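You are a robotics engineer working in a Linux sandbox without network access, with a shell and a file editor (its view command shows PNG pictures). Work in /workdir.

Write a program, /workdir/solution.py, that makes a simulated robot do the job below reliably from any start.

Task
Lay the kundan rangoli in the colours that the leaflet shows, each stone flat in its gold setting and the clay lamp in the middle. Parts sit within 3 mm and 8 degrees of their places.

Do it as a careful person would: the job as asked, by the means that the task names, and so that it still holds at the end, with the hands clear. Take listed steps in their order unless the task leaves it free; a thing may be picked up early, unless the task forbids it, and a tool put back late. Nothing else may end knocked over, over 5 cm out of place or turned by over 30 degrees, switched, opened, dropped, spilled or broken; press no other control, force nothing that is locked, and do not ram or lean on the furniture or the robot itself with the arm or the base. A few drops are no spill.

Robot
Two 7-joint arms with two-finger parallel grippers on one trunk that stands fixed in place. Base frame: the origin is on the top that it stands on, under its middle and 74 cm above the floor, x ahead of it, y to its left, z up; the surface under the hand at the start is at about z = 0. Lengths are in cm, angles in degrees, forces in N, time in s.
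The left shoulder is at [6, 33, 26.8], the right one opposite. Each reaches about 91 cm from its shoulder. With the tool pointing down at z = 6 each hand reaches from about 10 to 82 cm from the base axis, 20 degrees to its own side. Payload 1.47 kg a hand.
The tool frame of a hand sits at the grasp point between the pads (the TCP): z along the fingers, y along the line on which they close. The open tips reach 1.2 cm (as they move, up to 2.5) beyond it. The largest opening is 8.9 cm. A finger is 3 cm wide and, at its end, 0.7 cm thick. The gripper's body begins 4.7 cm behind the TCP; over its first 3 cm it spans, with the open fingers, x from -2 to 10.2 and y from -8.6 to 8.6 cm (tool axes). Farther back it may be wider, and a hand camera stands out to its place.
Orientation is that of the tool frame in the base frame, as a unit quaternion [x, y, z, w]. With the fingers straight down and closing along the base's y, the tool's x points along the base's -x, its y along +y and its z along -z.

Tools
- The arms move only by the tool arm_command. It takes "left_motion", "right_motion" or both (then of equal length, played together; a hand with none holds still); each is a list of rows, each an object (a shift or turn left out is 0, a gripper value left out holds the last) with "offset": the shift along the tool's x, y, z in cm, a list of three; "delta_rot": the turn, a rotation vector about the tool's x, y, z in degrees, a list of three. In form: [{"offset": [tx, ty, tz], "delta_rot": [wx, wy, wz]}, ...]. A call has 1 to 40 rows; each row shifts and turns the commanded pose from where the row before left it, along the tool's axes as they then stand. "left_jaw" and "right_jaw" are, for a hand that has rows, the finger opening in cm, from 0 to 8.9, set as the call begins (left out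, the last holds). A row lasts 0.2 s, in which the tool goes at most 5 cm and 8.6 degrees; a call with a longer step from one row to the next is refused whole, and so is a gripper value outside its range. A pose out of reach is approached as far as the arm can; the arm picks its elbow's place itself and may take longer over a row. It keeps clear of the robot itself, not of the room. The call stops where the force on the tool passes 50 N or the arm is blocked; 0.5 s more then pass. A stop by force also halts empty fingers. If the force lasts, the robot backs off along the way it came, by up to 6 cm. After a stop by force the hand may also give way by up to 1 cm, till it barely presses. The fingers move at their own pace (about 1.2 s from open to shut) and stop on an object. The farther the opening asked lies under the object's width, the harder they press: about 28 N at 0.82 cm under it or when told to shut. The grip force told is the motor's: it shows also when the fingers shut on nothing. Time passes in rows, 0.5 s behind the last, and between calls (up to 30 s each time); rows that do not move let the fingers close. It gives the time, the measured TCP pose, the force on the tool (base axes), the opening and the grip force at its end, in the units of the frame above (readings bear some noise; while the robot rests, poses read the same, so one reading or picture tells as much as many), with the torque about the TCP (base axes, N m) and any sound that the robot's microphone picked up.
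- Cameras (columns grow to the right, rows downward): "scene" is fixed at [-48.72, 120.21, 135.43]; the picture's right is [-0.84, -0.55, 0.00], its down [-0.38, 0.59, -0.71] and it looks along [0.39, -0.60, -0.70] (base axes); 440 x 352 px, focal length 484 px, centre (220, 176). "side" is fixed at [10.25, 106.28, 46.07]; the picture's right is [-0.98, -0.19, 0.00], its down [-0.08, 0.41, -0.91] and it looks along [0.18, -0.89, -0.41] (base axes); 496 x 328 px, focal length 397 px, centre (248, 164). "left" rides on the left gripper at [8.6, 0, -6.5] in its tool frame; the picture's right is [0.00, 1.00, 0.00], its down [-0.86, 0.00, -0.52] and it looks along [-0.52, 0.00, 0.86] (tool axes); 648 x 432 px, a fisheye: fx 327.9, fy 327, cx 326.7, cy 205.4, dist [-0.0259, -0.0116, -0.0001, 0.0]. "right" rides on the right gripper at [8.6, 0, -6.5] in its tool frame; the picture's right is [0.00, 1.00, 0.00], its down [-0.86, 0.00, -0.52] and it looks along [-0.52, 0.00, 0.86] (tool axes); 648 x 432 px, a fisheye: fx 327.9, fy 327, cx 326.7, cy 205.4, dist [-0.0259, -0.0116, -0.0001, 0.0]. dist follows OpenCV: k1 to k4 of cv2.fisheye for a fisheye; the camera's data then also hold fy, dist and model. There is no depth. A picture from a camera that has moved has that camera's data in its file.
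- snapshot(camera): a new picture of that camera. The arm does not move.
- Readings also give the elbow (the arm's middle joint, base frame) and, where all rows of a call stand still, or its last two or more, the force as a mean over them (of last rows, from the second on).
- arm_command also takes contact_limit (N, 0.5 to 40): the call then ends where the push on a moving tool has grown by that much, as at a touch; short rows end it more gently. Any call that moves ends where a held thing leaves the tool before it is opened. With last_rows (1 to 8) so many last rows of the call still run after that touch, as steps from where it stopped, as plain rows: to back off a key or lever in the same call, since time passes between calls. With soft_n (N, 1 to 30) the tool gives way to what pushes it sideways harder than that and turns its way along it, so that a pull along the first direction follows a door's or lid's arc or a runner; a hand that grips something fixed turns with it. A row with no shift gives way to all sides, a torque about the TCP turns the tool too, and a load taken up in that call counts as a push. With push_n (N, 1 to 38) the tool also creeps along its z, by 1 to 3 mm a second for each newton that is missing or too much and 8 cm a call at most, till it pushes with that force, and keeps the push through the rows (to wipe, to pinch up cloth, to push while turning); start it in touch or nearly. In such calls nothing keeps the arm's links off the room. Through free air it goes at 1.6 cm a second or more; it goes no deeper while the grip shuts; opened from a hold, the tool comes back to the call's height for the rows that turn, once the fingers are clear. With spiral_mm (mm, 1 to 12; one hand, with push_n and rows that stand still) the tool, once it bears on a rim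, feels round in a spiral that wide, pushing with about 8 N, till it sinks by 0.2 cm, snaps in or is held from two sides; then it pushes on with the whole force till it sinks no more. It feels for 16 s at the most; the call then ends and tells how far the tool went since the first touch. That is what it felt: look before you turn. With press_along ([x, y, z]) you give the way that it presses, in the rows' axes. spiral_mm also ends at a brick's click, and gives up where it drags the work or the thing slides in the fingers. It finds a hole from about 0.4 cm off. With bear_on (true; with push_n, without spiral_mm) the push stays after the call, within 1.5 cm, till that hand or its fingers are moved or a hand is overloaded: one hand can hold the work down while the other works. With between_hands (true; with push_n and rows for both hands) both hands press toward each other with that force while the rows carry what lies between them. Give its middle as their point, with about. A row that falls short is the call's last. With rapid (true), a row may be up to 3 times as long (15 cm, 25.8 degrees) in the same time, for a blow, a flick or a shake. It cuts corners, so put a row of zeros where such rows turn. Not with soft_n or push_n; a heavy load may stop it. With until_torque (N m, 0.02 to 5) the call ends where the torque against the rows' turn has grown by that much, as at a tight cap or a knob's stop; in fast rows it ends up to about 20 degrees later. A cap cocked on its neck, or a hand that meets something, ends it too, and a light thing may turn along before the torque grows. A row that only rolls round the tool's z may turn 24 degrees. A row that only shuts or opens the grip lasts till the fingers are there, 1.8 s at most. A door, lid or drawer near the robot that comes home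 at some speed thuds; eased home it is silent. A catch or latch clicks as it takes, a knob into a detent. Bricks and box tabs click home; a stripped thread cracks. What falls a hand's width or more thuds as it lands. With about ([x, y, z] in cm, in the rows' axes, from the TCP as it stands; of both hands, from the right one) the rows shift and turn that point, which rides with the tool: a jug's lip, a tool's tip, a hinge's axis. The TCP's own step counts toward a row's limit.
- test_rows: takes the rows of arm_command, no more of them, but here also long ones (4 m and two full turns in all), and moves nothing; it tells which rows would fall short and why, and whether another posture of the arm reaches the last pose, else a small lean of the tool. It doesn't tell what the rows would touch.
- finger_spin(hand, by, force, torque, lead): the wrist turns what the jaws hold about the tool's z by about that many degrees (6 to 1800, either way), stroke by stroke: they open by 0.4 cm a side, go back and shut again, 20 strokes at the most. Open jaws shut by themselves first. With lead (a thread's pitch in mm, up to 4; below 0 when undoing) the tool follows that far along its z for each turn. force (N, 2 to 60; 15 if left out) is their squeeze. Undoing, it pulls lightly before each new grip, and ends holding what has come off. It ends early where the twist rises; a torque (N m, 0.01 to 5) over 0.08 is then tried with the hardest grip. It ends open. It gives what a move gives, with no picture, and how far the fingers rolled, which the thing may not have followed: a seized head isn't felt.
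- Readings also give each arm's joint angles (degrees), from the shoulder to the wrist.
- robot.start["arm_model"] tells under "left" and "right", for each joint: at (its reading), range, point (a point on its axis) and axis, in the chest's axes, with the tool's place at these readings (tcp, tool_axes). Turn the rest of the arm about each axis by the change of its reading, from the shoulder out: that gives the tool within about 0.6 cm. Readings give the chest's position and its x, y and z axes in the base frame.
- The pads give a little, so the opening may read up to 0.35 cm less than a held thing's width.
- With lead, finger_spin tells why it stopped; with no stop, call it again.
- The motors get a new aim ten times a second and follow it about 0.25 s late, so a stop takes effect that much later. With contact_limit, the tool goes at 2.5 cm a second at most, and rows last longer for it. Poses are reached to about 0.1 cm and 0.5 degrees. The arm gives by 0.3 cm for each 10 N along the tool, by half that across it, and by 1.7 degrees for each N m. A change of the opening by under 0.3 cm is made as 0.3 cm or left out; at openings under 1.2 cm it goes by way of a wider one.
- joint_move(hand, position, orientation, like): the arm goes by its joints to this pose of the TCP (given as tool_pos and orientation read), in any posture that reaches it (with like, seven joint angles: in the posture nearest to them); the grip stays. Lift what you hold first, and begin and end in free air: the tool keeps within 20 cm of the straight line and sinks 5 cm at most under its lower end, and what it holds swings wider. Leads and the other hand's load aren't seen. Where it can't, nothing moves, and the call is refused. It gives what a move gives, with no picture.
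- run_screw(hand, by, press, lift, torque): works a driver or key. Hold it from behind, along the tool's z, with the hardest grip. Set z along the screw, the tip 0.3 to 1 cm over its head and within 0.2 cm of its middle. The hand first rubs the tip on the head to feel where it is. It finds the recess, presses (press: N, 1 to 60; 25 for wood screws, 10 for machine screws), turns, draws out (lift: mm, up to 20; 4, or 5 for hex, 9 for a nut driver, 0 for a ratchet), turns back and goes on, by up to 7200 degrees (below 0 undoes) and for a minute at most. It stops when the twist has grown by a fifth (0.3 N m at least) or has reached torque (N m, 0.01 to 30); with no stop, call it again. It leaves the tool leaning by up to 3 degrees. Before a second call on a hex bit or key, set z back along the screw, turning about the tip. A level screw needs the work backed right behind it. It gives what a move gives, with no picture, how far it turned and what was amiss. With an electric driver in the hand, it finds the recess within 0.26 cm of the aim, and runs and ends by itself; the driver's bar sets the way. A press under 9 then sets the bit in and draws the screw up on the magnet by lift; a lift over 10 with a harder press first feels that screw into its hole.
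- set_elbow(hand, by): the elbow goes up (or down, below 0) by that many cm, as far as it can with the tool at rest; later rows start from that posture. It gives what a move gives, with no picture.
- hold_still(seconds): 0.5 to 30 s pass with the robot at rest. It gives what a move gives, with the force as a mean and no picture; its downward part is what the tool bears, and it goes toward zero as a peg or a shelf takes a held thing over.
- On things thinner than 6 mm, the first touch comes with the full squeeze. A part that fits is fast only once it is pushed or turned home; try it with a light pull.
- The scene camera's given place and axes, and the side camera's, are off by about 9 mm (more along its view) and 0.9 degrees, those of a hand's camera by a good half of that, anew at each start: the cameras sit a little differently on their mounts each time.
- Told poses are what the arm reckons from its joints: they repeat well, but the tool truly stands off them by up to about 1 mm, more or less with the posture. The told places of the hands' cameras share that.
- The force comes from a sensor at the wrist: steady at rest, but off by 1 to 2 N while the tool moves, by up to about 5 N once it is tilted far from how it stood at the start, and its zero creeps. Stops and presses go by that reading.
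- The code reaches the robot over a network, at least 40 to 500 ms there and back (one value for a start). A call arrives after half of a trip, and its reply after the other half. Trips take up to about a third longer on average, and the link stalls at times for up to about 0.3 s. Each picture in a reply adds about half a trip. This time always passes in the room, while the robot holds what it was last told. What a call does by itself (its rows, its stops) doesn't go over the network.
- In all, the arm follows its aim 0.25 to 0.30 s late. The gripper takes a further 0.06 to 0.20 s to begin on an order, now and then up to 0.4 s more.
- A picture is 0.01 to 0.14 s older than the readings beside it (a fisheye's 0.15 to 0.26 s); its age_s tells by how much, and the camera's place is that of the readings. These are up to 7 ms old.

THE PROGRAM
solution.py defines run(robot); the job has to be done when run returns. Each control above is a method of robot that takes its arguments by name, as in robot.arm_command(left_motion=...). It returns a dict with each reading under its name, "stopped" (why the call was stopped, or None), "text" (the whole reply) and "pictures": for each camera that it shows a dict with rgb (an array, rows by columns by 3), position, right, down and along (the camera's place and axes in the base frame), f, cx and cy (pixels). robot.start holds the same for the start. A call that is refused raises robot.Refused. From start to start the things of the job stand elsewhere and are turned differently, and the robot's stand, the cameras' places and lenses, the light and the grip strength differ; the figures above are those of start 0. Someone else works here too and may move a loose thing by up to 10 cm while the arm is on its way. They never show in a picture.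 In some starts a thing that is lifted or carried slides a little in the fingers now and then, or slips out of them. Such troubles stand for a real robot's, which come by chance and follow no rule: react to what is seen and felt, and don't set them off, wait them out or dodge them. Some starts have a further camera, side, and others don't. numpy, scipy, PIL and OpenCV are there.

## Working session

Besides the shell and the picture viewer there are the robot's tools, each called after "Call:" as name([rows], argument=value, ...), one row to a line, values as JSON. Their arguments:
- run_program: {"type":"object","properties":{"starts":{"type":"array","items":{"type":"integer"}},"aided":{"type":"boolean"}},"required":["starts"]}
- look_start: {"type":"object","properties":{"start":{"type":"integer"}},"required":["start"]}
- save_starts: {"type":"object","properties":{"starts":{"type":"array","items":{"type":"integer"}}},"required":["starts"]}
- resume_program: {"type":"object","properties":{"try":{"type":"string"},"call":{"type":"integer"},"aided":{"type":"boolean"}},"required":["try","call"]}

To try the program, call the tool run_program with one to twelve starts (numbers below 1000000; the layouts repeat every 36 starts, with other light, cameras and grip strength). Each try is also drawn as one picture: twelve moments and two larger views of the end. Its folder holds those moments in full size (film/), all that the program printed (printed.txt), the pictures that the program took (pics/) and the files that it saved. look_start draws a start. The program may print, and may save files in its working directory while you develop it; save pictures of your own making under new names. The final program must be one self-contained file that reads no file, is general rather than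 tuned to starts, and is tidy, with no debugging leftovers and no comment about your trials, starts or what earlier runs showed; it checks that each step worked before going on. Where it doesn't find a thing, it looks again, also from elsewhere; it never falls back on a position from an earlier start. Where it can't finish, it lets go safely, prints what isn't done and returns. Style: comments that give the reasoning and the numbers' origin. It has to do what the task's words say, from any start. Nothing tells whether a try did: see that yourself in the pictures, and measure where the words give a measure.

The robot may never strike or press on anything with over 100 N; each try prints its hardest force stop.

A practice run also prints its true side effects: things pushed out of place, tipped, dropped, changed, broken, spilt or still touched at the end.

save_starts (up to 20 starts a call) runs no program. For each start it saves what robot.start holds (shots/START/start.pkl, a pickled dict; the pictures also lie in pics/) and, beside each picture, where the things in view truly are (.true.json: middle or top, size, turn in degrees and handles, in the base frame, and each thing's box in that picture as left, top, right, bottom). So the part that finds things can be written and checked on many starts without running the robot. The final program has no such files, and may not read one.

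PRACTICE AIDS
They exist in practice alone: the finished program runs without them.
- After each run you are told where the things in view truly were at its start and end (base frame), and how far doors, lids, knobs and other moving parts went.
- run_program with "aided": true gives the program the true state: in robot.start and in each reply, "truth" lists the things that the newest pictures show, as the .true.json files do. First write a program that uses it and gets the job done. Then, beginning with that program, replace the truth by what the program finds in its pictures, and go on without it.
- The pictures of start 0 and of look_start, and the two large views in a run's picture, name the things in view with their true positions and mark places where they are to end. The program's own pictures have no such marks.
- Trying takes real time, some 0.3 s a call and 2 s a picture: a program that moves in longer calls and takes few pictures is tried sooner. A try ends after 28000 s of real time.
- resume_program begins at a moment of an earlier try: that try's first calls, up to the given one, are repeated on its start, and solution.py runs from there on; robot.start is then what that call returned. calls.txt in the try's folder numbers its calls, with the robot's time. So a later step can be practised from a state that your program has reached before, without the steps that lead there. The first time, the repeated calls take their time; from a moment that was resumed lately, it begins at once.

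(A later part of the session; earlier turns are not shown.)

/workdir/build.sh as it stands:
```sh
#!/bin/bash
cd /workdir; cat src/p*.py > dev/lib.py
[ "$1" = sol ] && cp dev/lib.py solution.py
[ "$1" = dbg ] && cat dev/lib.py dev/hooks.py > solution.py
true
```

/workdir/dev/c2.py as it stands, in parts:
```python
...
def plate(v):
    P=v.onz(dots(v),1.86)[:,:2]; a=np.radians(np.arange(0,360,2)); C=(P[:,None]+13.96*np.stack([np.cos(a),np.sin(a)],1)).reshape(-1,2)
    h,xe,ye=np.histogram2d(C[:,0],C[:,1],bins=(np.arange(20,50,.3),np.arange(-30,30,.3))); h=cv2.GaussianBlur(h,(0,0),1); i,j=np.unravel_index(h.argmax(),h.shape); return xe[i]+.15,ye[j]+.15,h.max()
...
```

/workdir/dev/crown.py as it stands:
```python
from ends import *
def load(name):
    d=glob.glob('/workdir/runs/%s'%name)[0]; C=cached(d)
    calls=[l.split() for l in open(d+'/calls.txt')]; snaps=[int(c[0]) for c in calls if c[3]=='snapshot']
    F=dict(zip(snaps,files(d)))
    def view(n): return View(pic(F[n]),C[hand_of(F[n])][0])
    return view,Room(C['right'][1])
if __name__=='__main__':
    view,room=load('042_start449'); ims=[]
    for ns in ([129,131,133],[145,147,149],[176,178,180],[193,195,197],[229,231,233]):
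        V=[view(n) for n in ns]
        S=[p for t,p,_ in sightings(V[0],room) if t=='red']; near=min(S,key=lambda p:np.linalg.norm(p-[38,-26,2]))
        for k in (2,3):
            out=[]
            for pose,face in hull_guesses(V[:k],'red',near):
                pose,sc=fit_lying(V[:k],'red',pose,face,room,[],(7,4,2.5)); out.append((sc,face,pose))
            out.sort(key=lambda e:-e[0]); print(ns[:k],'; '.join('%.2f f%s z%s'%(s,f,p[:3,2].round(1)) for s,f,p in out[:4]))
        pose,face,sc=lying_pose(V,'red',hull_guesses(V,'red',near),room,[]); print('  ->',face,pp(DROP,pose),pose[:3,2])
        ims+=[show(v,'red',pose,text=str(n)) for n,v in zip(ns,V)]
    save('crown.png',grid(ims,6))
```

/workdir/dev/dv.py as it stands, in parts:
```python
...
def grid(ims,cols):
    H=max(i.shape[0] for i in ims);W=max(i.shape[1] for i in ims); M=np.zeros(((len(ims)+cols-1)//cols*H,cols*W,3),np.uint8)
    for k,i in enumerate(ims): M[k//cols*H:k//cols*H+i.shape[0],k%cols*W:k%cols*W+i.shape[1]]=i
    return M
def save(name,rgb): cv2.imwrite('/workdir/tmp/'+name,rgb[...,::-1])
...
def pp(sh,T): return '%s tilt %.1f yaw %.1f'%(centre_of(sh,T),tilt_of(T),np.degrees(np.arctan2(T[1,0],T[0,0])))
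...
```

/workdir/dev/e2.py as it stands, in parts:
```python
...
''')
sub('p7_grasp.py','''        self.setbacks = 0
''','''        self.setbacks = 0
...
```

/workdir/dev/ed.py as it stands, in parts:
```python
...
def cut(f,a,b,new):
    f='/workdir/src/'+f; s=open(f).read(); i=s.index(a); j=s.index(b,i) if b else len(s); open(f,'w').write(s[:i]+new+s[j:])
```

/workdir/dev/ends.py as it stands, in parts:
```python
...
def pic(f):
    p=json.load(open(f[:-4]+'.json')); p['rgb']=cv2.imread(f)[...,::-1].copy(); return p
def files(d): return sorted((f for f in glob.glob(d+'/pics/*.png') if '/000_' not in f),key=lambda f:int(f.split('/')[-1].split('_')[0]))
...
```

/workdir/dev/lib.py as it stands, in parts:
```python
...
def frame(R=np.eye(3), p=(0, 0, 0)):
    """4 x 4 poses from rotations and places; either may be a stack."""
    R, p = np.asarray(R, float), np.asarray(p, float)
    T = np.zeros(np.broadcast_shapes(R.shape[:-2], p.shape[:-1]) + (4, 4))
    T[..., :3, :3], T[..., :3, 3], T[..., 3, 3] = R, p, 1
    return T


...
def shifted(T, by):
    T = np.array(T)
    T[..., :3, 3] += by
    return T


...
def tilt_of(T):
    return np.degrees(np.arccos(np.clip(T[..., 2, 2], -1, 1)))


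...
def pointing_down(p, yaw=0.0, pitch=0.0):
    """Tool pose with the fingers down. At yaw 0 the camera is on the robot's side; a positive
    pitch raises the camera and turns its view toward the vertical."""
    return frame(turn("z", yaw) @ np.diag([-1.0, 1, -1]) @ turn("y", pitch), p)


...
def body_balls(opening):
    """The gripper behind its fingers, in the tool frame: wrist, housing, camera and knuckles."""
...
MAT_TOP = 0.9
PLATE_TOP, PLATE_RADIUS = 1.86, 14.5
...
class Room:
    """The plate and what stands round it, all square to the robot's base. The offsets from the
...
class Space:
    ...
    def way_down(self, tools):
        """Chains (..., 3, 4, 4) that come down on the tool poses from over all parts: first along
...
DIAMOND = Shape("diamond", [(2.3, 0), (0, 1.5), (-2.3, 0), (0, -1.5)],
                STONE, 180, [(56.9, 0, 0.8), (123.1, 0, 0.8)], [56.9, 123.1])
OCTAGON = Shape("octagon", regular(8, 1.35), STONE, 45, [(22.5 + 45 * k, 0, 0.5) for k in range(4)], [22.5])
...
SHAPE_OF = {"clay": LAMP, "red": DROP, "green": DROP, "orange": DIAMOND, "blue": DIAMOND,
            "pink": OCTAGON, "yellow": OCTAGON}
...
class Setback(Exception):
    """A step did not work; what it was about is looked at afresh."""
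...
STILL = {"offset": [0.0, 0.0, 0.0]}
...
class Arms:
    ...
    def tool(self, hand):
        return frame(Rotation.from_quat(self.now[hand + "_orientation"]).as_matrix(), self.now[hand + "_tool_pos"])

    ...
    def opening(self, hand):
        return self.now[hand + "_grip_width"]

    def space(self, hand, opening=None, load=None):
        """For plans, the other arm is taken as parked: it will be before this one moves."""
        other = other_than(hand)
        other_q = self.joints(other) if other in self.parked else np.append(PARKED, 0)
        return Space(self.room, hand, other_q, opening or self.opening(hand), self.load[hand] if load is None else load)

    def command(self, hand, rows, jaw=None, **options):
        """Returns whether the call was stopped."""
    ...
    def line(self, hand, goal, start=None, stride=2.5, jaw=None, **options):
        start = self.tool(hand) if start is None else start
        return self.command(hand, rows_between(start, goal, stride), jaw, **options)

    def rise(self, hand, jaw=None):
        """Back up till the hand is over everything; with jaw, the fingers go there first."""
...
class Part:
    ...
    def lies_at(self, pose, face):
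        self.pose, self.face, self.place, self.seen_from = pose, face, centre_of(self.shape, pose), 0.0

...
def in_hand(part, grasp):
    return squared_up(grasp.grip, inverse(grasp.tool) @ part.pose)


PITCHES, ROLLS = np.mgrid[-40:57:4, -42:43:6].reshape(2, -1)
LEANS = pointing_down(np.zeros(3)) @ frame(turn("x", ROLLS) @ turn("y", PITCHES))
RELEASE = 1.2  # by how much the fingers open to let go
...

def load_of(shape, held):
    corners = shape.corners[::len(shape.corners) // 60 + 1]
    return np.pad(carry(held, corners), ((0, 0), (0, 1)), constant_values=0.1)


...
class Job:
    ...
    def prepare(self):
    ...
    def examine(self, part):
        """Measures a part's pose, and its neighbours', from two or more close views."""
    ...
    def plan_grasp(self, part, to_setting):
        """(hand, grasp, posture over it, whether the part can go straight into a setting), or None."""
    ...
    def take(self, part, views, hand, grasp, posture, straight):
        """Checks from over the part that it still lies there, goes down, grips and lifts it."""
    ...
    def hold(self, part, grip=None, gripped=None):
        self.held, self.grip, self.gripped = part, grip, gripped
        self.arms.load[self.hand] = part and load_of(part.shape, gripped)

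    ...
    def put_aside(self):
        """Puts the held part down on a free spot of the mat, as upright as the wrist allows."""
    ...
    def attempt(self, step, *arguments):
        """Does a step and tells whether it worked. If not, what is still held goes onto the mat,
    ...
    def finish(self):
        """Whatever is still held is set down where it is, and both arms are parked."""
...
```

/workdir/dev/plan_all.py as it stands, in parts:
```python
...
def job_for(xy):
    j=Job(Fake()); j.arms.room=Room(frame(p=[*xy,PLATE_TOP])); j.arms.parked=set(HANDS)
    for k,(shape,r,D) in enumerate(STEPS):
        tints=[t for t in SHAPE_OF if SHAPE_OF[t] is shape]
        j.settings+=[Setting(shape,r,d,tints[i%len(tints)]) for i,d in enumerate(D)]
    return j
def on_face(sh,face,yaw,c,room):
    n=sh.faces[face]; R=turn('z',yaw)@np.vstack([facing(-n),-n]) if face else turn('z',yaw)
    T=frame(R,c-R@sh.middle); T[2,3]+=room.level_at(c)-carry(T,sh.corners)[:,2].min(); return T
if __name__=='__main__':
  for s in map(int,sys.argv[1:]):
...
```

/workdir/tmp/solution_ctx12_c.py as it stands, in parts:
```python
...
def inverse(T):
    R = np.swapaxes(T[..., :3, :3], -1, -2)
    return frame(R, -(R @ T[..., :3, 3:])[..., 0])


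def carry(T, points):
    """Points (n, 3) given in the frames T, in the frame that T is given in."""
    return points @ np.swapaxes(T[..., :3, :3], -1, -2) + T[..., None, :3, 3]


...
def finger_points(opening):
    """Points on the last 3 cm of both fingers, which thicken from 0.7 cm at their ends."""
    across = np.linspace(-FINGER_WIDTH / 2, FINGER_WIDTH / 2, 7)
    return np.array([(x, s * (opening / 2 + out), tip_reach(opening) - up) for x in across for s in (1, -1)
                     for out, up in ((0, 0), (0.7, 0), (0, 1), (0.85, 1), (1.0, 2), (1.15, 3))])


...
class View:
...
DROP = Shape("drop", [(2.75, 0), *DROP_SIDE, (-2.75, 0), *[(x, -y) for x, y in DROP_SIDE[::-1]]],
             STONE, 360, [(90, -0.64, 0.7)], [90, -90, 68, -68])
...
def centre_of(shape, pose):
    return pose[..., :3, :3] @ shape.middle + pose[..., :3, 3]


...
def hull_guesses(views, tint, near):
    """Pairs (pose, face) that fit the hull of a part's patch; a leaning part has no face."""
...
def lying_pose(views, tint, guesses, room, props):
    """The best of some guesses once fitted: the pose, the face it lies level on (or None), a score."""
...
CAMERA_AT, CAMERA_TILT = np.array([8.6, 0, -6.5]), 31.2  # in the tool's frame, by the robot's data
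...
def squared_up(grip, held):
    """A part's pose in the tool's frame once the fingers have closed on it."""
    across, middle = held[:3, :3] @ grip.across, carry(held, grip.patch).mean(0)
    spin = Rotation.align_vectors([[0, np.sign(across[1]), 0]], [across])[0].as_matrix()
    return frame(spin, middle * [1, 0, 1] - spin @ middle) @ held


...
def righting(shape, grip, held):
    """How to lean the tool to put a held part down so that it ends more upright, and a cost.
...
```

View /workdir/tmp/crown.png

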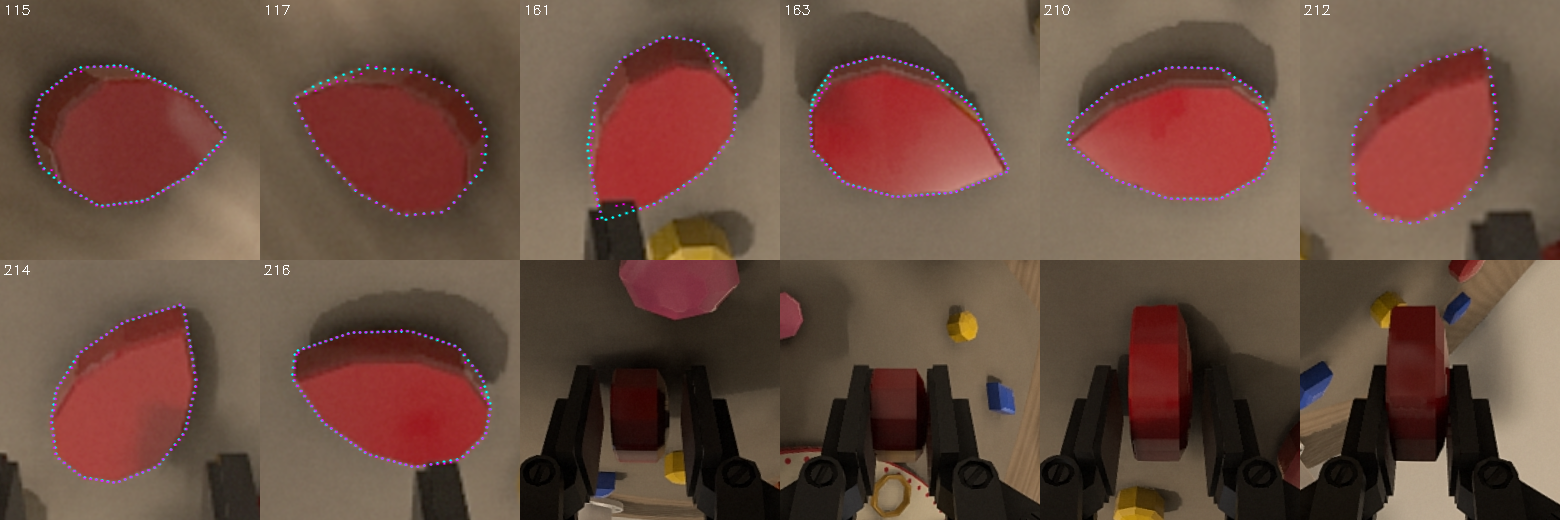

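```bash
cd /workdir && ./build.sh && cat > dev/probe_rel.py <<'E'


def run(robot):
    arms = Arms(robot)
    arms.room = Room(frame(p=[34.5, -3, PLATE_TOP]))
    hand = "right"

    def tell(tag):
        r = robot.snapshot(camera=hand)
        t = [t for t in r.get("truth", []) if t["name"].startswith("drop")]
        t = min(t, key=lambda t: np.linalg.norm(np.array(t["centre"]) - arms.tool(hand)[:3, 3])) if t else None
        print(tag, arms.tool(hand)[:3, 3].round(1), arms.opening(hand), arms.now[hand + "_wrist_force"], t and (t["centre"], t["tilt"], t["foot_top_z"]))
    tell("down")
    jaw = arms.opening(hand) + RELEASE
    arms.command(hand, [STILL] * 6, jaw)
    tell("open")
    start = arms.tool(hand)
    far, near, _ = arms.space(hand, jaw).way_down(start)
    for a, b, n in ((start, near, 5), (near, far, 4)):
        for k in range(1, n + 1):
            arms.line(hand, shifted(a, (b - a)[:3, 3] * k / n), stride=0.6)
            tell("up")
E
cat dev/lib.py dev/probe_rel.py > solution.py
```

```text
(no output)
```

Call:
resume_program(try="042_start449", call=158, aided=true)

```text
start 449: the program ran to its end; ended at 382 s after 21 calls; force stops 0; side effects: none; picture: runs/043_start449/film.png
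truly, at the start (base frame, cm): drop stone middle [20.0, -34.4, 1.9], turned -1.0 degrees; drop stone middle [30.5, 16.8, 1.9], turned 158.0 degrees; drop stone middle [15.2, -44.6, 1.0], turned 120.0 degrees; drop stone middle [40.5, 33.3, 1.9], turned 98.0 degrees; drop stone middle [43.1, 22.5, 1.9], turned -171.0 degrees; drop stone middle [13.0, 14.7, 1.0], turned 119.0 degrees; diamond stone middle [34.5, -49.1, 1.0], turned -169.0 degrees; diamond stone middle [56.6, -36.5, 1.0], turned 154.0 degrees; diamond stone middle [25.4, -28.1, 1.9], turned -18.0 degrees; diamond stone middle [21.2, 22.1, 1.9], turned -101.0 degrees; diamond stone middle [48.0, 35.6, 1.9], turned -97.0 degrees; diamond stone middle [25.9, -51.9, 1.0], turned 71.0 degrees; octagon stone middle [57.7, -28.0, 1.0], turned -154.0 degrees; octagon stone middle [47.3, -21.2, 1.9], turned 117.0 degrees; octagon stone middle [35.6, 24.2, 1.9], turned 87.0 degrees; octagon stone middle [30.0, 39.0, 1.5], turned -56.0 degrees
truly, at the end (base frame, cm): drop stone middle [40.9, -37.2, 1.9], turned 36.0 degrees; drop stone middle [30.5, 16.8, 1.9], turned 158.0 degrees; drop stone middle [39.2, -28.9, 1.9], turned 153.0 degrees; drop stone middle [40.5, 33.3, 1.9], turned 98.0 degrees; drop stone middle [43.1, 22.5, 1.9], turned -171.0 degrees; drop stone middle [13.0, 14.7, 1.0], turned 119.0 degrees; diamond stone middle [34.5, -49.1, 1.0], turned -169.0 degrees; diamond stone middle [56.6, -36.5, 1.0], turned 154.0 degrees; diamond stone middle [25.4, -28.1, 1.9], turned -18.0 degrees; diamond stone middle [21.2, 22.1, 1.9], turned -101.0 degrees; diamond stone middle [48.0, 35.6, 1.9], turned -97.0 degrees; diamond stone middle [25.9, -51.9, 1.0], turned 71.0 degrees; octagon stone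 middle [57.7, -28.0, 1.0], turned -154.0 degrees; octagon stone middle [47.3, -21.2, 1.9], turned 117.0 degrees; octagon stone middle [35.6, 24.2, 1.9], turned 87.0 degrees; octagon stone middle [30.0, 39.0, 1.5], turned -56.0 degrees
down [ 40.8 -23.7   4.8] 1.96 [-1.5, 0.8, 0.6] ([39.9, -24.9, 3.2], 48, [0.2, 6.3])
open [ 40.8 -23.7   4.8] 3.16 [-1.2, 1.0, -0.1] ([39.2, -28.9, 1.9], 180, [0.9, 2.9])
up [ 41.2 -23.4   5.4] 3.16 [-1.2, 1.1, -0.3] ([39.2, -28.9, 1.9], 180, [0.9, 2.9])
up [ 41.6 -23.2   5.9] 3.16 [-1.1, 1.1, -0.4] ([39.2, -28.9, 1.9], 180, [0.9, 2.9])
up [ 42.1 -22.9   6.5] 3.16 [-1.2, 1.0, -0.6] ([39.2, -28.9, 1.9], 180, [0.9, 2.9])
up [ 42.6 -22.7   7. ] 3.16 [-1.2, 0.8, -0.6] ([39.2, -28.9, 1.9], 180, [0.9, 2.9])
up [ 43.  -22.4   7.7] 3.16 [-1.2, 1.1, -0.6] ([39.2, -28.9, 1.9], 180, [0.9, 2.9])
up [ 43.1 -21.1   8.4] 3.16 [-1.1, 0.9, -0.3] ([39.2, -28.9, 1.9], 180, [0.9, 2.9])
up [ 43.2 -19.8   9.3] 3.16 [-1.1, 1.0, -0.5] ([39.2, -28.9, 1.9], 180, [0.9, 2.9])
up [ 43.4 -18.5  10.2] 3.16 [-1.0, 0.9, -0.3] ([39.2, -28.9, 1.9], 180, [0.9, 2.9])
up [ 43.5 -17.1  11. ] 3.16 [-1.0, 0.9, -0.4] ([39.2, -28.9, 1.9], 180, [0.9, 2.9])
```

```bash
cd /workdir && ./build.sh sol && ls runs/043_start449/pics | grep png | tr '\n' ' '; cd dev && python3 - <<'E'
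from ends import *
fs=files('/workdir/runs/043_start449')[-11:]
ims=[(255*(pic(f)['rgb']/255.)**.7).astype(np.uint8) for f in fs[:2]]
save('rel.png',grid(ims,2))
p=json.load(open(fs[0][:-4]+'.json')); print(p.keys())
# model: where is the lowest corner for such a hold
from crown import load
view,room=load('042_start449'); V=[view(n) for n in (145,147,149,151,153)]
pose,face,sc=lying_pose(V[:3],'red',hull_guesses(V[:3],'red',np.array([40.5,-24,2.5])),room,[])
M=np.array([[0,1,0],[-.8554,0,-.518],[-.518,0,.8554]])
def tool(v): R=v.told[:3,:3]@M; return frame(R,v.told[:3,3]-R@CAMERA_AT)
held=squared_up(DROP.grips[1],inverse(tool(V[-1]))@pose); print('held',centre_of(DROP,held),held[:3,:3])
v=View(pic(fs[0]),V[0].lens); T=tool(v)@held; print(pp(DROP,T),T[:3,:3],'lowest',carry(T,DROP.corners)[:,2].min(),'fingers',carry(tool(v),finger_points(2))[:,2].min())
print(righting(DROP,DROP.grips[1],held))
E
```

```text
193_right.png 195_right.png 197_right.png 199_right.png 201_right.png 203_right.png 206_right.png 208_right.png 210_right.png 212_right.png 214_right.png dict_keys(['position', 'right', 'down', 'along', 'f', 'cx', 'cy', 'fy', 'dist', 'model', 'age_s'])
held [-1.05 -0.    1.83] [[-0.96  0.28 -0.  ]
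 [-0.   -0.    1.  ]
 [ 0.28  0.96  0.  ]]
[ 39.83 -24.81   3.24] tilt 48.0 yaw 169.2 [[-0.75  0.14 -0.64]
 [ 0.14 -0.92 -0.37]
 [-0.64 -0.37  0.67]] lowest 0.8931190559166509 fingers 1.5056671738127547
(array([[-0.67,  0.  , -0.74],
       [-0.5 ,  0.74,  0.45],
       [ 0.55,  0.67, -0.5 ]]), np.float64(133.19999995539916))
```

View /workdir/tmp/rel.png

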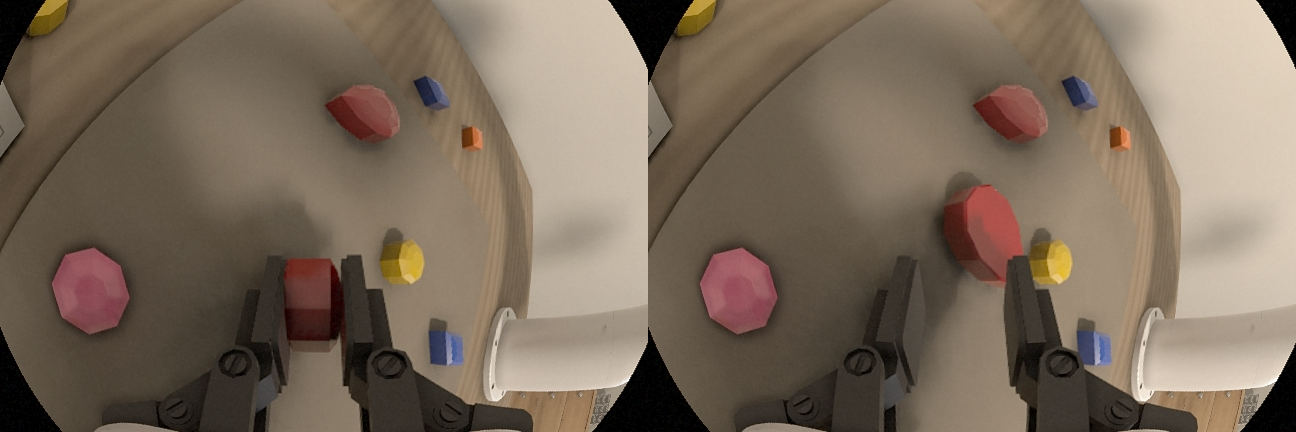

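```bash
cd /workdir/dev && cat > right_t.py <<'E'
from plan_all import *
import lib
def make(hw,h0,lw,l0,lw2):
    def righting(shape, grip, held):
        downs = -(LEANS @ held)[:, 2, :3]
        faces = np.swapaxes(shape.turns @ shape.faces.T, 1, 2)
        off = np.degrees(np.arccos(np.clip((faces @ downs.T).max(0), -1, 1)))
        slant = np.maximum(off[0] - 82, 0)
        foot=carry(LEANS @ held, shape.corners)[..., 2].min(-1); height=centre_of(shape,LEANS@held)[:,2]-foot
        costs = np.minimum.reduce([off[0] + np.maximum(off[0] - 20, 0) + 10 * np.maximum(off[0] - 46, 0)+hw*np.maximum(height-h0,0),
                                   220 + 2 * slant + 8 * np.maximum(slant - 20, 0) + off[2:].min(0), 450 + 3 * off[1]])
        body = body_balls(grip.width + RELEASE)
        lowest = np.minimum(carry(LEANS, finger_points(grip.width + RELEASE))[..., 2].min(-1),
                            (carry(LEANS, body[:, :3])[..., 2] - body[:, 3]).min(-1) - 0.5)
        lead = lowest - foot
        costs += 0.25 * np.abs(PITCHES) + 0.6 * np.abs(ROLLS) + lw * np.maximum(0.25 - lead, 0)+lw2*np.maximum(l0-lead,0)
        k=costs.argmin(); righting.info='p%d r%d tilt%.0f h%.2f lead%.2f c%.0f'%(PITCHES[k],ROLLS[k],off[0][k],height[k],lead[k],costs[k])
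        return LEANS[k, :3, :3], costs.min()
    return righting
if __name__=='__main__':
    j=job_for((34.5,-3))
    for tint in ('red','blue','pink','clay'):
        sh=SHAPE_OF[tint]
        for face in range(1,len(sh.faces)):
            for yaw in (20,130):
                p=Part(tint,np.array([39,-27,2.]),0); p.lies_at(on_face(sh,face,yaw,p.place,j.room),face); j.parts=[p]; out=[]
                for par in eval(sys.argv[1]):
                    lib.righting=r=make(*par); plan=j.plan_grasp(p,True)
                    if plan is None: out.append('NONE'); continue
                    g=plan[1]; H=in_hand(p,g); r(sh,g.grip,H); out.append('w%.1f z%.1f '%(g.grip.width,centre_of(sh,H)[2])+r.info)
                print(sh.name[:4],face,yaw,' | '.join(out),flush=True)
E
time python3 right_t.py "[(0,0,200,0,0),(200,1.9,60,-.2,300)]"
```

```text
drop 1 20 w3.3 z2.2 p-40 r-18 tilt84 h2.69 lead0.32 c296 | w3.3 z2.2 p-40 r-18 tilt84 h2.69 lead0.32 c296
drop 1 130 w3.3 z2.2 p56 r-12 tilt84 h2.76 lead0.36 c323 | w3.3 z2.2 p56 r-12 tilt84 h2.76 lead0.36 c323
drop 2 20 w2.0 z2.3 p20 r-42 tilt48 h2.00 lead0.26 c126 | w2.0 z2.0 p0 r-42 tilt48 h1.76 lead-0.10 c142
drop 2 130 w2.0 z1.8 p0 r-42 tilt48 h2.29 lead0.28 c121 | w2.0 z2.0 p0 r-42 tilt48 h1.76 lead-0.10 c142
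drop 3 20 w2.0 z1.8 p0 r-42 tilt48 h2.29 lead0.28 c121 | w2.0 z1.9 p0 r42 tilt48 h1.80 lead-0.11 c143
drop 3 130 w2.0 z2.1 p0 r-42 tilt48 h2.09 lead0.29 c121 | w2.0 z2.1 p0 r42 tilt48 h1.85 lead0.01 c136
drop 4 20 w2.0 z2.1 p4 r-42 tilt48 h2.14 lead0.26 c122 | w2.0 z2.1 p-4 r-42 tilt48 h1.94 lead0.05 c143
drop 4 130 w2.0 z2.1 p4 r-42 tilt48 h2.14 lead0.26 c122 | w2.0 z1.9 p0 r-42 tilt48 h1.84 lead-0.08 c141
drop 5 20 w2.0 z1.7 p-36 r-42 tilt48 h2.44 lead0.26 c130 | w2.0 z1.9 p0 r-42 tilt48 h1.84 lead-0.08 c141
drop 5 130 w2.0 z2.1 p-4 r-42 tilt48 h2.14 lead0.26 c122 | w2.0 z2.1 p4 r-42 tilt48 h1.94 lead0.05 c143
diam 1 20 w2.5 z2.6 p56 r6 tilt84 h1.86 lead0.38 c260 | w2.5 z2.6 p56 r6 tilt84 h1.86 lead0.38 c260
diam 1 130 w2.5 z2.6 p56 r6 tilt84 h1.86 lead0.38 c260 | w2.5 z2.6 p56 r6 tilt84 h1.86 lead0.38 c260
diam 2 20 w2.5 z2.7 p56 r0 tilt26 h1.64 lead0.39 c46 | w2.5 z1.8 p-16 r0 tilt18 h1.48 lead0.18 c26
diam 2 130 w2.5 z2.6 p48 r0 tilt18 h1.48 lead0.37 c30 | w2.5 z2.6 p48 r0 tilt18 h1.48 lead0.37 c30
diam 3 20 w2.5 z2.6 p48 r0 tilt18 h1.48 lead0.37 c30 | w2.5 z1.8 p-16 r0 tilt18 h1.48 lead0.18 c26
diam 3 130 w2.5 z2.6 p48 r0 tilt18 h1.48 lead0.37 c30 | w2.5 z2.6 p48 r0 tilt18 h1.48 lead0.37 c30
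octa 1 20 w2.5 z2.6 p48 r0 tilt92 h1.26 lead0.20 c263 | w2.5 z2.6 p56 r0 tilt84 h1.33 lead0.11 c253
octa 1 130 w2.5 z2.6 p48 r0 tilt92 h1.26 lead0.20 c263 | w2.5 z2.6 p56 r0 tilt84 h1.33 lead0.11 c253
octa 2 20 w2.5 z2.2 p56 r0 tilt18 h1.29 lead0.52 c32 | w2.5 z2.2 p56 r0 tilt18 h1.29 lead0.52 c32
octa 2 130 w2.5 z2.4 p56 r0 tilt10 h1.18 lead0.54 c24 | w2.5 z2.4 p36 r0 tilt14 h1.24 lead0.24 c24
lamp 1 20 w5.2 z1.8 p56 r0 tilt92 h2.64 lead0.86 c256 | w5.2 z1.8 p56 r0 tilt92 h2.64 lead0.86 c256
lamp 1 130 w5.2 z1.8 p56 r0 tilt92 h2.64 lead0.86 c256 | w5.2 z1.8 p56 r0 tilt92 h2.64 lead0.86 c256
lamp 2 20 w5.2 z1.6 p56 r0 tilt18 h1.74 lead0.88 c32 | w5.2 z1.6 p56 r0 tilt18 h1.74 lead0.88 c32
lamp 2 130 w5.2 z1.8 p56 r0 tilt2 h1.22 lead0.41 c16 | w5.2 z1.8 p56 r0 tilt2 h1.22 lead0.41 c16
real	0m52.829s
user	0m48.968s
sys	0m2.497s
```

```bash
cd /workdir/dev && python3 - <<'E'
from ed import *
cut('p7_grasp.py','def righting(','def load_of','''def righting(shape, grip, held):
    """How to lean the tool to put a held part down so that it ends more upright, and a cost.

    By where its weight lies, a stone let go within 58 degrees of upright falls onto its underside,
    and one within 20 degrees of edgewise rolls onto a wall. A stone on its crown cannot be turned
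    upright at once, so it is laid on a wall first."""
    poses = LEANS @ held
    faces = np.swapaxes(shape.turns @ shape.faces.T, 1, 2)
    off = np.degrees(np.arccos(np.clip((faces @ -poses[:, 2, :3].T).max(0), -1, 1)))
    slant = np.maximum(off[0] - 82, 0)
    foot = carry(poses, shape.corners)[..., 2].min(-1)
    # With its middle over 1.9 cm high, as on its tip, a drop gathers enough speed to tumble over.
    tumble = np.maximum(centre_of(shape, poses)[:, 2] - foot - 1.9, 0)
    costs = np.minimum.reduce([off[0] + np.maximum(off[0] - 20, 0) + 10 * np.maximum(off[0] - 46, 0) + 200 * tumble,
                               240 + 2 * slant + 8 * np.maximum(slant - 20, 0) + off[2:].min(0), 470 + 3 * off[1]])
    # The part has to touch down before the hand does. As they open, the fingers may press on the
    # mat by 2 mm, which is about 10 N.
    body = body_balls(grip.width + RELEASE)
    lead = np.minimum(carry(LEANS, finger_points(grip.width + RELEASE))[..., 2].min(-1),
                      (carry(LEANS, body[:, :3])[..., 2] - body[:, 3]).min(-1) - 0.5) - foot
    costs += (0.25 * np.abs(PITCHES) + 0.6 * np.abs(ROLLS)
              + 60 * np.maximum(0.25 - lead, 0) + 400 * np.maximum(-0.2 - lead, 0))
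    return LEANS[costs.argmin(), :3, :3], costs.min()


''')
E
cd .. && ./build.sh && cat > dev/probe_right.py <<'E'


new_righting = righting


def variant(kind):
    def f(shape, grip, held):
        downs = -(LEANS @ held)[:, 2, :3]
        faces = np.swapaxes(shape.turns @ shape.faces.T, 1, 2)
        off = np.degrees(np.arccos(np.clip((faces @ downs.T).max(0), -1, 1)))
        slant = np.maximum(off[0] - 82, 0)
        costs = np.minimum.reduce([off[0] + np.maximum(off[0] - 20, 0) + 10 * np.maximum(off[0] - 46, 0),
                                   220 + 2 * slant + 8 * np.maximum(slant - 20, 0) + off[2:].min(0), 450 + 3 * off[1]])
        if kind == "topple":
            costs = 4 * np.abs(off[0] - 86) + off[2:].min(0)
        body = body_balls(grip.width + RELEASE)
        lowest = np.minimum(carry(LEANS, finger_points(grip.width + RELEASE))[..., 2].min(-1),
                            (carry(LEANS, body[:, :3])[..., 2] - body[:, 3]).min(-1) - 0.5)
        lead = lowest - carry(LEANS @ held, shape.corners)[..., 2].min(-1)
        costs = costs + 0.25 * np.abs(PITCHES) + 0.6 * np.abs(ROLLS) + 200 * np.maximum(0.25 - lead, 0)
        return LEANS[costs.argmin(), :3, :3], costs.min()
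    return new_righting if kind == "new" else f


def run(robot):
    global righting
    job = Job(robot)
    arms = job.arms
    arms.line("left", pointing_down([28, arms.tool("left")[1, 3], 34], 0, 15))
    job.prepare()
    log, info = [], {}
    set_down, command = job.set_down, arms.command

    def spy_down(goal):
        T = goal @ job.gripped
        info["at"] = "tilt%.0f h%.2f" % (tilt_of(T), centre_of(job.held.shape, T)[2] - MAT_TOP)
        let_go = job.let_go

        def spy_go(pose, face):
            arms.command(job.hand, [STILL] * 6, arms.opening(job.hand) + RELEASE)
            info["at"] += " F%.0f" % np.linalg.norm(arms.now[job.hand + "_wrist_force"])
            part = job.held
            job.hold(None)
            part.lies_at(pose, face)
            job.parts.append(part)
            arms.rise(job.hand)
        job.let_go = spy_go
        set_down(goal)
        job.let_go = let_go
    job.set_down = spy_down
    t0 = time.time()
    for shape, kinds in ((DROP, ["new", "old", "new", "new", "old", "new", "new"]), (DIAMOND, ["new"] * 2), (OCTAGON, ["new"])):
        def pick(near):
            return min((p for p in job.parts if p.shape is shape), key=lambda p: np.linalg.norm(p.place - near))
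        near = np.array([37, job.room.plate[1, 3] + (25 if job.room.plate[1, 3] < 5 else -25), 2])
        last = None
        for step in range(3 * len(kinds) + 2):
            part = pick(near)

            def once():
                nonlocal last, near
                global righting
                views = job.examine(part)
                state = "up" if part.face == 0 else "crown" if part.face == 1 else "side%s" % part.face
                if last:
                    log.append("%s %s %s(%s)->%s" % (shape.name[:3], *last, info.get("at"), state))
                    last = None
                if not kinds:
                    return
                kind = "topple" if part.face == 0 else "new" if part.face == 1 else kinds.pop(0)
                righting = variant(kind)
                plan = job.plan_grasp(part, False)
                if plan is None:
                    raise Setback("no plan")
                job.take(part, views, *plan)
                job.put_aside()
                last, near = (kind, state), part.place
                info["done"] = False
            info["done"] = True
            ok = job.attempt(once)
            if ok and info["done"]:
                break
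    job.finish()
    print("; ".join(l.replace(" topple up", " T").replace("side", "s") for l in log if "topple" not in l or "side" not in l.split("->")[1]))
E
cat dev/lib.py dev/probe_right.py > solution.py; python3 -c "import ast;ast.parse(open('solution.py').read())"
```

```text
(no output)
```

Call:
run_program(starts=[434,452,465,440,456,6], aided=true)

```text
start 434: the program ran to its end; ended at 974 s after 383 calls; force stops 0; side effects: none; picture: runs/044_start434/film.png
truly, at the start (base frame, cm): drop stone middle [21.4, -49.4, 1.0], turned 28.0 degrees; drop stone middle [41.3, 24.1, 1.9], turned -166.0 degrees; drop stone middle [33.0, -39.0, 1.9], turned -150.0 degrees; drop stone middle [20.2, 45.7, 1.0], turned 38.0 degrees; drop stone middle [39.7, 43.0, 1.0], turned -31.0 degrees; drop stone middle [28.7, 39.3, 1.6], turned -82.0 degrees; diamond stone middle [28.1, -31.8, 1.9], turned -139.0 degrees; diamond stone middle [32.2, -47.3, 1.0], turned 161.0 degrees; diamond stone middle [41.4, -41.6, 1.9], turned -177.0 degrees; diamond stone middle [29.9, 18.7, 1.9], turned 3.0 degrees; diamond stone middle [21.8, 29.2, 1.9], turned -83.0 degrees; diamond stone middle [7.8, -21.7, 1.0], turned -44.0 degrees; octagon stone middle [38.2, -27.1, 1.9], turned -67.0 degrees; octagon stone middle [10.6, -15.5, 1.0], turned -62.0 degrees; octagon stone middle [38.3, 33.1, 1.9], turned 174.0 degrees; octagon stone middle [13.0, 9.9, 1.0], turned 22.0 degrees
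truly, at the end (base frame, cm): drop stone middle [21.4, -49.4, 1.0], turned 28.0 degrees; drop stone middle [36.9, 25.7, 1.9], turned 139.0 degrees; drop stone middle [33.0, -39.0, 1.9], turned -150.0 degrees; drop stone middle [20.2, 45.7, 1.0], turned 38.0 degrees; drop stone middle [39.7, 43.0, 1.0], turned -31.0 degrees; drop stone middle [28.7, 39.4, 1.6], turned -82.0 degrees; diamond stone middle [28.1, -31.8, 1.9], turned -139.0 degrees; diamond stone middle [32.2, -47.3, 1.0], turned 161.0 degrees; diamond stone middle [41.4, -41.6, 1.9], turned -177.0 degrees; diamond stone middle [32.5, 19.6, 1.9], turned -154.0 degrees; diamond stone middle [21.8, 29.2, 1.9], turned -83.0 degrees; diamond stone middle [7.8, -21.7, 1.0], turned -44.0 degrees; octagon stone middle [38.2, -27.1, 1.9], turned -67.0 degrees; octagon stone middle [10.6, -15.5, 1.0], turned -62.0 degrees; octagon stone middle [44.0, 30.4, 1.9], turned 22.0 degrees; octagon stone middle [13.0, 9.9, 1.0], turned 22.0 degrees
Setback: the green drop is not in the fingers
dro new s5(tilt48 h1.94 F1)->up; dro old s5(tilt48 h2.23 F1)->up; dro new s3(tilt48 h1.76 F3)->up; dro new s5(tilt48 h1.83 F1)->up; dro old s5(tilt48 h2.05 F3)->up; dro new s3(tilt48 h1.91 F2)->up; dro new s2(tilt48 h1.76 F4)->up; dia new s2(tilt22 h1.56 F3)->up; dia new s2(tilt22 h1.56 F3)->up; oct new s2(tilt26 h1.38 F3)->up

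start 452: the program ran to its end; ended at 984 s after 377 calls; force stops 0; side effects: none; picture: runs/044_start452/film.png
truly, at the start (base frame, cm): drop stone middle [50.2, -36.9, 1.9], turned 51.0 degrees; drop stone middle [32.4, 20.5, 1.9], turned 136.0 degrees; drop stone middle [46.9, -49.9, 1.0], turned -109.0 degrees; drop stone middle [49.6, 27.7, 1.9], turned -36.0 degrees; drop stone middle [10.5, 15.6, 1.0], turned 162.0 degrees; drop stone middle [42.8, 36.0, 1.9], turned 180.0 degrees; diamond stone middle [57.9, -30.7, 1.0], turned 67.0 degrees; diamond stone middle [44.6, -27.1, 1.9], turned 148.0 degrees; diamond stone middle [29.4, -53.3, 1.0], turned 5.0 degrees; diamond stone middle [21.2, 27.8, 1.9], turned -108.0 degrees; diamond stone middle [35.3, 40.9, 1.0], turned -61.0 degrees; diamond stone middle [34.1, -24.0, 1.9], turned -159.0 degrees; octagon stone middle [38.6, -31.5, 1.9], turned 71.0 degrees; octagon stone middle [20.7, -48.2, 1.0], turned 129.0 degrees; octagon stone middle [32.9, 32.8, 1.9], turned -82.0 degrees; octagon stone middle [23.6, 19.8, 1.9], turned 48.0 degrees
truly, at the end (base frame, cm): drop stone middle [50.2, -36.9, 1.9], turned 51.0 degrees; drop stone middle [38.2, 24.5, 1.9], turned -51.0 degrees; drop stone middle [46.9, -49.9, 1.0], turned -109.0 degrees; drop stone middle [49.6, 27.7, 1.9], turned -36.0 degrees; drop stone middle [10.5, 15.6, 1.0], turned 162.0 degrees; drop stone middle [42.8, 36.0, 1.9], turned 180.0 degrees; diamond stone middle [57.9, -30.7, 1.0], turned 67.0 degrees; diamond stone middle [44.6, -27.1, 1.9], turned 147.0 degrees; diamond stone middle [29.4, -53.3, 1.0], turned 5.0 degrees; diamond stone middle [31.9, 18.6, 1.9], turned -55.0 degrees; diamond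 stone middle [35.3, 40.9, 1.0], turned -61.0 degrees; diamond stone middle [34.1, -24.0, 1.9], turned -160.0 degrees; octagon stone middle [38.6, -31.5, 1.9], turned 71.0 degrees; octagon stone middle [32.4, 30.6, 1.9], turned -59.0 degrees; octagon stone middle [23.6, 19.8, 1.9], turned 48.0 degrees; octagon stone middle [43.6, -33.9, 1.9], turned -164.0 degrees
Setback: the orange diamond is not in the fingers
dro new s5(tilt48 h1.90 F1)->up; dro old s2(tilt48 h2.10 F1)->crown; dro new crown(tilt84 h2.69 F1)->s5; dro new s5(tilt48 h1.90 F1)->up; dro new s5(tilt48 h1.90 F1)->up; dro old s3(tilt48 h2.10 F1)->s3; dro new s3(tilt48 h1.93 F1)->up; dro new sNone(tilt19 h1.73 F1)->up; dia new s2(tilt22 h1.56 F1)->up; dia new s3(tilt18 h1.47 F1)->up; oct new s2(tilt14 h1.24 F1)->up

start 465: the program ran to its end; ended at 981 s after 388 calls; force stops 0; side effects: none; picture: runs/044_start465/film.png
truly, at the start (base frame, cm): drop stone middle [25.7, -25.8, 1.5], turned 63.0 degrees; drop stone middle [40.2, 65.1, 1.0], turned 41.0 degrees; drop stone middle [39.3, -31.3, 1.0], turned 149.0 degrees; drop stone middle [27.1, 46.3, 1.9], turned -126.0 degrees; drop stone middle [19.7, 55.1, 1.9], turned 22.0 degrees; drop stone middle [17.6, 62.8, 1.0], turned 25.0 degrees; diamond stone middle [46.6, -13.3, 1.9], turned 43.0 degrees; diamond stone middle [30.9, -18.3, 1.9], turned -43.0 degrees; diamond stone middle [17.2, -25.6, 1.0], turned 27.0 degrees; diamond stone middle [46.6, 53.4, 1.9], turned 66.0 degrees; diamond stone middle [33.0, 36.8, 1.9], turned -128.0 degrees; diamond stone middle [10.6, -3.2, 1.0], turned 35.0 degrees; octagon stone middle [50.5, -21.3, 1.9], turned -170.0 degrees; octagon stone middle [29.6, -1.1, 1.9], turned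 49.0 degrees; octagon stone middle [30.5, 53.4, 1.9], turned 146.0 degrees; octagon stone middle [47.3, 41.0, 1.9], turned 58.0 degrees
truly, at the end (base frame, cm): drop stone middle [36.1, -7.6, 1.9], turned -17.0 degrees; drop stone middle [40.2, 65.1, 1.0], turned 41.0 degrees; drop stone middle [39.3, -31.3, 1.0], turned 149.0 degrees; drop stone middle [27.1, 46.3, 1.9], turned -126.0 degrees; drop stone middle [19.7, 55.1, 1.9], turned 22.0 degrees; drop stone middle [17.6, 62.8, 1.0], turned 25.0 degrees; diamond stone middle [41.8, -18.2, 1.9], turned 61.0 degrees; diamond stone middle [30.9, -18.3, 1.9], turned -43.0 degrees; diamond stone middle [17.2, -25.6, 1.0], turned 27.0 degrees; diamond stone middle [46.6, 53.4, 1.9], turned 66.0 degrees; diamond stone middle [33.0, 36.8, 1.9], turned -128.0 degrees; diamond stone middle [10.6, -3.2, 1.0], turned 35.0 degrees; octagon stone middle [50.5, -21.3, 1.9], turned -170.0 degrees; octagon stone middle [26.1, -5.0, 1.9], turned -37.0 degrees; octagon stone middle [30.5, 53.4, 1.9], turned 147.0 degrees; octagon stone middle [47.3, 41.0, 1.9], turned 58.0 degrees
Setback: the red drop is no longer where it was
Setback: the red drop is no longer where it was
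dro new sNone(tilt4 h1.16 F0)->up; dro old s5(tilt48 h2.31 F0)->up; dro new s5(tilt48 h1.94 F0)->up; dro new s4(tilt48 h1.86 F2)->up; dro old s2(tilt48 h2.28 F1)->crown; dro new crown(tilt84 h2.76 F1)->crown; dro new crown(tilt92 h2.40 F1)->s4; dro new s4(tilt48 h1.90 F1)->up; dro new s3(tilt48 h1.75 F2)->up; dia new s2(tilt14 h1.38 F1)->up; dia new s2(tilt22 h1.56 F1)->up; oct new s2(tilt14 h1.23 F1)->up

start 440: the program ran to its end; ended at 1007 s after 358 calls; force stops 0; side effects: none; picture: runs/044_start440/film.png
truly, at the start (base frame, cm): drop stone middle [21.6, -37.0, 1.9], turned -44.0 degrees; drop stone middle [40.6, 22.7, 1.9], turned 139.0 degrees; drop stone middle [38.0, -31.6, 1.9], turned 33.0 degrees; drop stone middle [53.3, 42.1, 1.0], turned 167.0 degrees; drop stone middle [14.5, 24.3, 1.0], turned -30.0 degrees; drop stone middle [47.0, 27.4, 1.9], turned 96.0 degrees; diamond stone middle [37.9, -24.1, 1.9], turned -59.0 degrees; diamond stone middle [33.3, -38.5, 1.9], turned 82.0 degrees; diamond stone middle [49.2, -48.2, 1.0], turned 2.0 degrees; diamond stone middle [34.0, 40.0, 1.4], turned 64.0 degrees; diamond stone middle [32.2, 17.0, 1.9], turned -74.0 degrees; diamond stone middle [18.1, -47.5, 1.0], turned -178.0 degrees; octagon stone middle [29.2, -46.5, 1.3], turned -11.0 degrees; octagon stone middle [20.5, -23.5, 1.9], turned -44.0 degrees; octagon stone middle [25.9, 32.1, 1.9], turned -38.0 degrees; octagon stone middle [11.3, 17.8, 1.0], turned -58.0 degrees
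truly, at the end (base frame, cm): drop stone middle [21.6, -37.0, 1.9], turned -45.0 degrees; drop stone middle [36.1, 22.5, 1.9], turned -81.0 degrees; drop stone middle [38.0, -31.6, 1.9], turned 33.0 degrees; drop stone middle [53.3, 42.1, 1.0], turned 167.0 degrees; drop stone middle [14.5, 24.3, 1.0], turned -30.0 degrees; drop stone middle [47.0, 27.4, 1.9], turned 96.0 degrees; diamond stone middle [37.9, -24.1, 1.9], turned -59.0 degrees; diamond stone middle [33.3, -38.5, 1.9], turned 82.0 degrees; diamond stone middle [49.2, -48.2, 1.0], turned 2.0 degrees; diamond stone middle [34.0, 40.1, 1.4], turned 64.0 degrees; diamond stone middle [38.2, 31.1, 1.9], turned -64.0 degrees; diamond stone middle [18.1, -47.5, 1.0], turned -178.0 degrees; octagon stone middle [29.2, -46.5, 1.3], turned -11.0 degrees; octagon stone middle [20.5, -23.5, 1.9], turned -44.0 degrees; octagon stone middle [25.9, 32.1, 1.9], turned -38.0 degrees; octagon stone middle [11.3, 17.8, 1.0], turned -58.0 degrees
Setback: something has come to lie in the fingers' way
dro new s2(tilt48 h1.76 F0)->up; dro old s3(tilt48 h2.28 F1)->up; dro new s5(tilt48 h1.83 F0)->up; dro old sNone(tilt20 h1.75 F0)->up; dro new s5(tilt48 h1.83 F2)->up; dro new sNone(tilt17 h1.66 F0)->up; dia new s3(tilt14 h1.38 F1)->up; dia new s2(tilt14 h1.38 F1)->up; oct new s2(tilt14 h1.23 F1)->up

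start 456: the program ran to its end; ended at 948 s after 385 calls; force stops 0; side effects: none; picture: runs/044_start456/film.png
truly, at the start (base frame, cm): drop stone middle [24.9, -32.6, 1.9], turned 102.0 degrees; drop stone middle [47.9, 10.2, 1.9], turned 131.0 degrees; drop stone middle [10.2, -54.1, 1.0], turned -29.0 degrees; drop stone middle [23.1, 17.2, 1.9], turned 2.0 degrees; drop stone middle [33.2, 36.1, 1.0], turned 145.0 degrees; drop stone middle [13.5, 2.0, 1.0], turned -50.0 degrees; diamond stone middle [48.4, -49.5, 1.9], turned -94.0 degrees; diamond stone middle [41.5, -50.2, 1.9], turned 126.0 degrees; diamond stone middle [45.3, -43.1, 1.9], turned -75.0 degrees; diamond stone middle [42.2, 34.1, 1.0], turned -84.0 degrees; diamond stone middle [34.9, 24.2, 1.9], turned -126.0 degrees; diamond stone middle [33.5, -54.9, 1.6], turned -76.0 degrees; octagon stone middle [22.1, -47.0, 1.9], turned -33.0 degrees; octagon stone middle [6.9, -42.0, 1.0], turned 94.0 degrees; octagon stone middle [23.9, 32.7, 1.0], turned -137.0 degrees; octagon stone middle [41.7, 17.0, 1.9], turned 109.0 degrees
truly, at the end (base frame, cm): drop stone middle [24.9, -32.6, 1.9], turned 102.0 degrees; drop stone middle [36.5, 8.6, 1.9], turned -55.0 degrees; drop stone middle [10.2, -54.1, 1.0], turned -29.0 degrees; drop stone middle [23.2, 17.2, 1.9], turned 2.0 degrees; drop stone middle [33.2, 36.1, 1.0], turned 145.0 degrees; drop stone middle [13.5, 2.0, 1.0], turned -50.0 degrees; diamond stone middle [48.4, -49.5, 1.9], turned -94.0 degrees; diamond stone middle [41.5, -50.2, 1.9], turned 126.0 degrees; diamond stone middle [45.3, -43.1, 1.9], turned -75.0 degrees; diamond stone middle [42.2, 34.1, 1.0], turned -84.0 degrees; diamond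 stone middle [34.1, 21.0, 1.9], turned 124.0 degrees; diamond stone middle [33.5, -55.0, 1.6], turned -75.0 degrees; octagon stone middle [22.1, -47.0, 1.9], turned -33.0 degrees; octagon stone middle [6.9, -42.0, 1.0], turned 94.0 degrees; octagon stone middle [23.9, 32.7, 1.0], turned -137.0 degrees; octagon stone middle [43.9, 15.8, 1.9], turned -154.0 degrees
dro new sNone(tilt12 h1.47 F1)->crown; dro new crown(tilt92 h2.63 F1)->s4; dro old s4(tilt48 h2.05 F1)->up; dro new s5(tilt48 h1.90 F3)->crown; dro new crown(tilt92 h2.40 F2)->s3; dro new s3(tilt48 h1.76 F1)->up; dro old s4(tilt48 h2.23 F2)->up; dro new sNone(tilt20 h1.77 F1)->up; dro new sNone(tilt20 h1.78 F1)->up; dia new s3(tilt14 h1.38 F1)->up; dia new s3(tilt14 h1.38 F1)->up; oct new s2(tilt18 h1.29 F1)->up

start 6: the program ran to its end; ended at 832 s after 359 calls; force stops 0; side effects: none; picture: runs/044_start6/film.png
truly, at the start (base frame, cm): drop stone middle [27.8, -48.6, 1.0], turned -166.0 degrees; drop stone middle [43.1, 29.7, 1.9], turned 107.0 degrees; drop stone middle [35.1, -25.6, 1.9], turned -64.0 degrees; drop stone middle [36.5, 39.3, 1.5], turned 176.0 degrees; drop stone middle [36.0, 32.9, 1.9], turned -153.0 degrees; drop stone middle [30.7, 18.8, 1.9], turned -28.0 degrees; diamond stone middle [43.4, -45.3, 1.4], turned 6.0 degrees; diamond stone middle [19.6, -45.9, 1.4], turned -127.0 degrees; diamond stone middle [20.2, -28.6, 1.9], turned 86.0 degrees; diamond stone middle [25.1, 30.4, 1.9], turned 107.0 degrees; diamond stone middle [6.7, 12.0, 1.0], turned -44.0 degrees; diamond stone middle [37.6, -38.8, 1.9], turned -101.0 degrees; octagon stone middle [7.2, -13.4, 1.0], turned -109.0 degrees; octagon stone middle [14.5, -27.9, 1.9], turned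 -30.0 degrees; octagon stone middle [44.1, 17.1, 1.9], turned 78.0 degrees; octagon stone middle [30.1, 45.0, 1.0], turned -121.0 degrees
truly, at the end (base frame, cm): drop stone middle [27.8, -48.6, 1.0], turned -166.0 degrees; drop stone middle [43.1, 29.7, 1.9], turned 107.0 degrees; drop stone middle [35.1, -25.6, 1.9], turned -64.0 degrees; drop stone middle [36.5, 39.3, 1.5], turned 177.0 degrees; drop stone middle [36.0, 32.9, 1.9], turned -153.0 degrees; drop stone middle [36.0, 19.5, 1.9], turned -89.0 degrees; diamond stone middle [43.4, -45.4, 1.4], turned 6.0 degrees; diamond stone middle [19.6, -46.0, 1.4], turned -128.0 degrees; diamond stone middle [20.2, -28.6, 1.9], turned 86.0 degrees; diamond stone middle [26.9, 26.4, 1.9], turned -87.0 degrees; diamond stone middle [6.7, 12.0, 1.0], turned -44.0 degrees; diamond stone middle [37.6, -38.8, 1.9], turned -101.0 degrees; octagon stone middle [7.2, -13.4, 1.0], turned -109.0 degrees; octagon stone middle [14.5, -27.9, 1.9], turned -30.0 degrees; octagon stone middle [21.6, 17.4, 1.9], turned -127.0 degrees; octagon stone middle [30.1, 45.0, 1.0], turned -121.0 degrees
Setback: the green drop is not in the fingers
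dro old s5(tilt48 h2.15 F0)->up; dro new s5(tilt48 h1.90 F1)->up; dro new s3(tilt48 h1.85 F0)->up; dro old s5(tilt48 h2.38 F1)->s5; dro new s5(tilt48 h1.82 F2)->up; dro new s5(tilt48 h1.90 F2)->up; dia new s3(tilt18 h1.48 F1)->up; dia new s3(tilt18 h1.47 F1)->up; oct new s2(tilt18 h1.29 F1)->up
```

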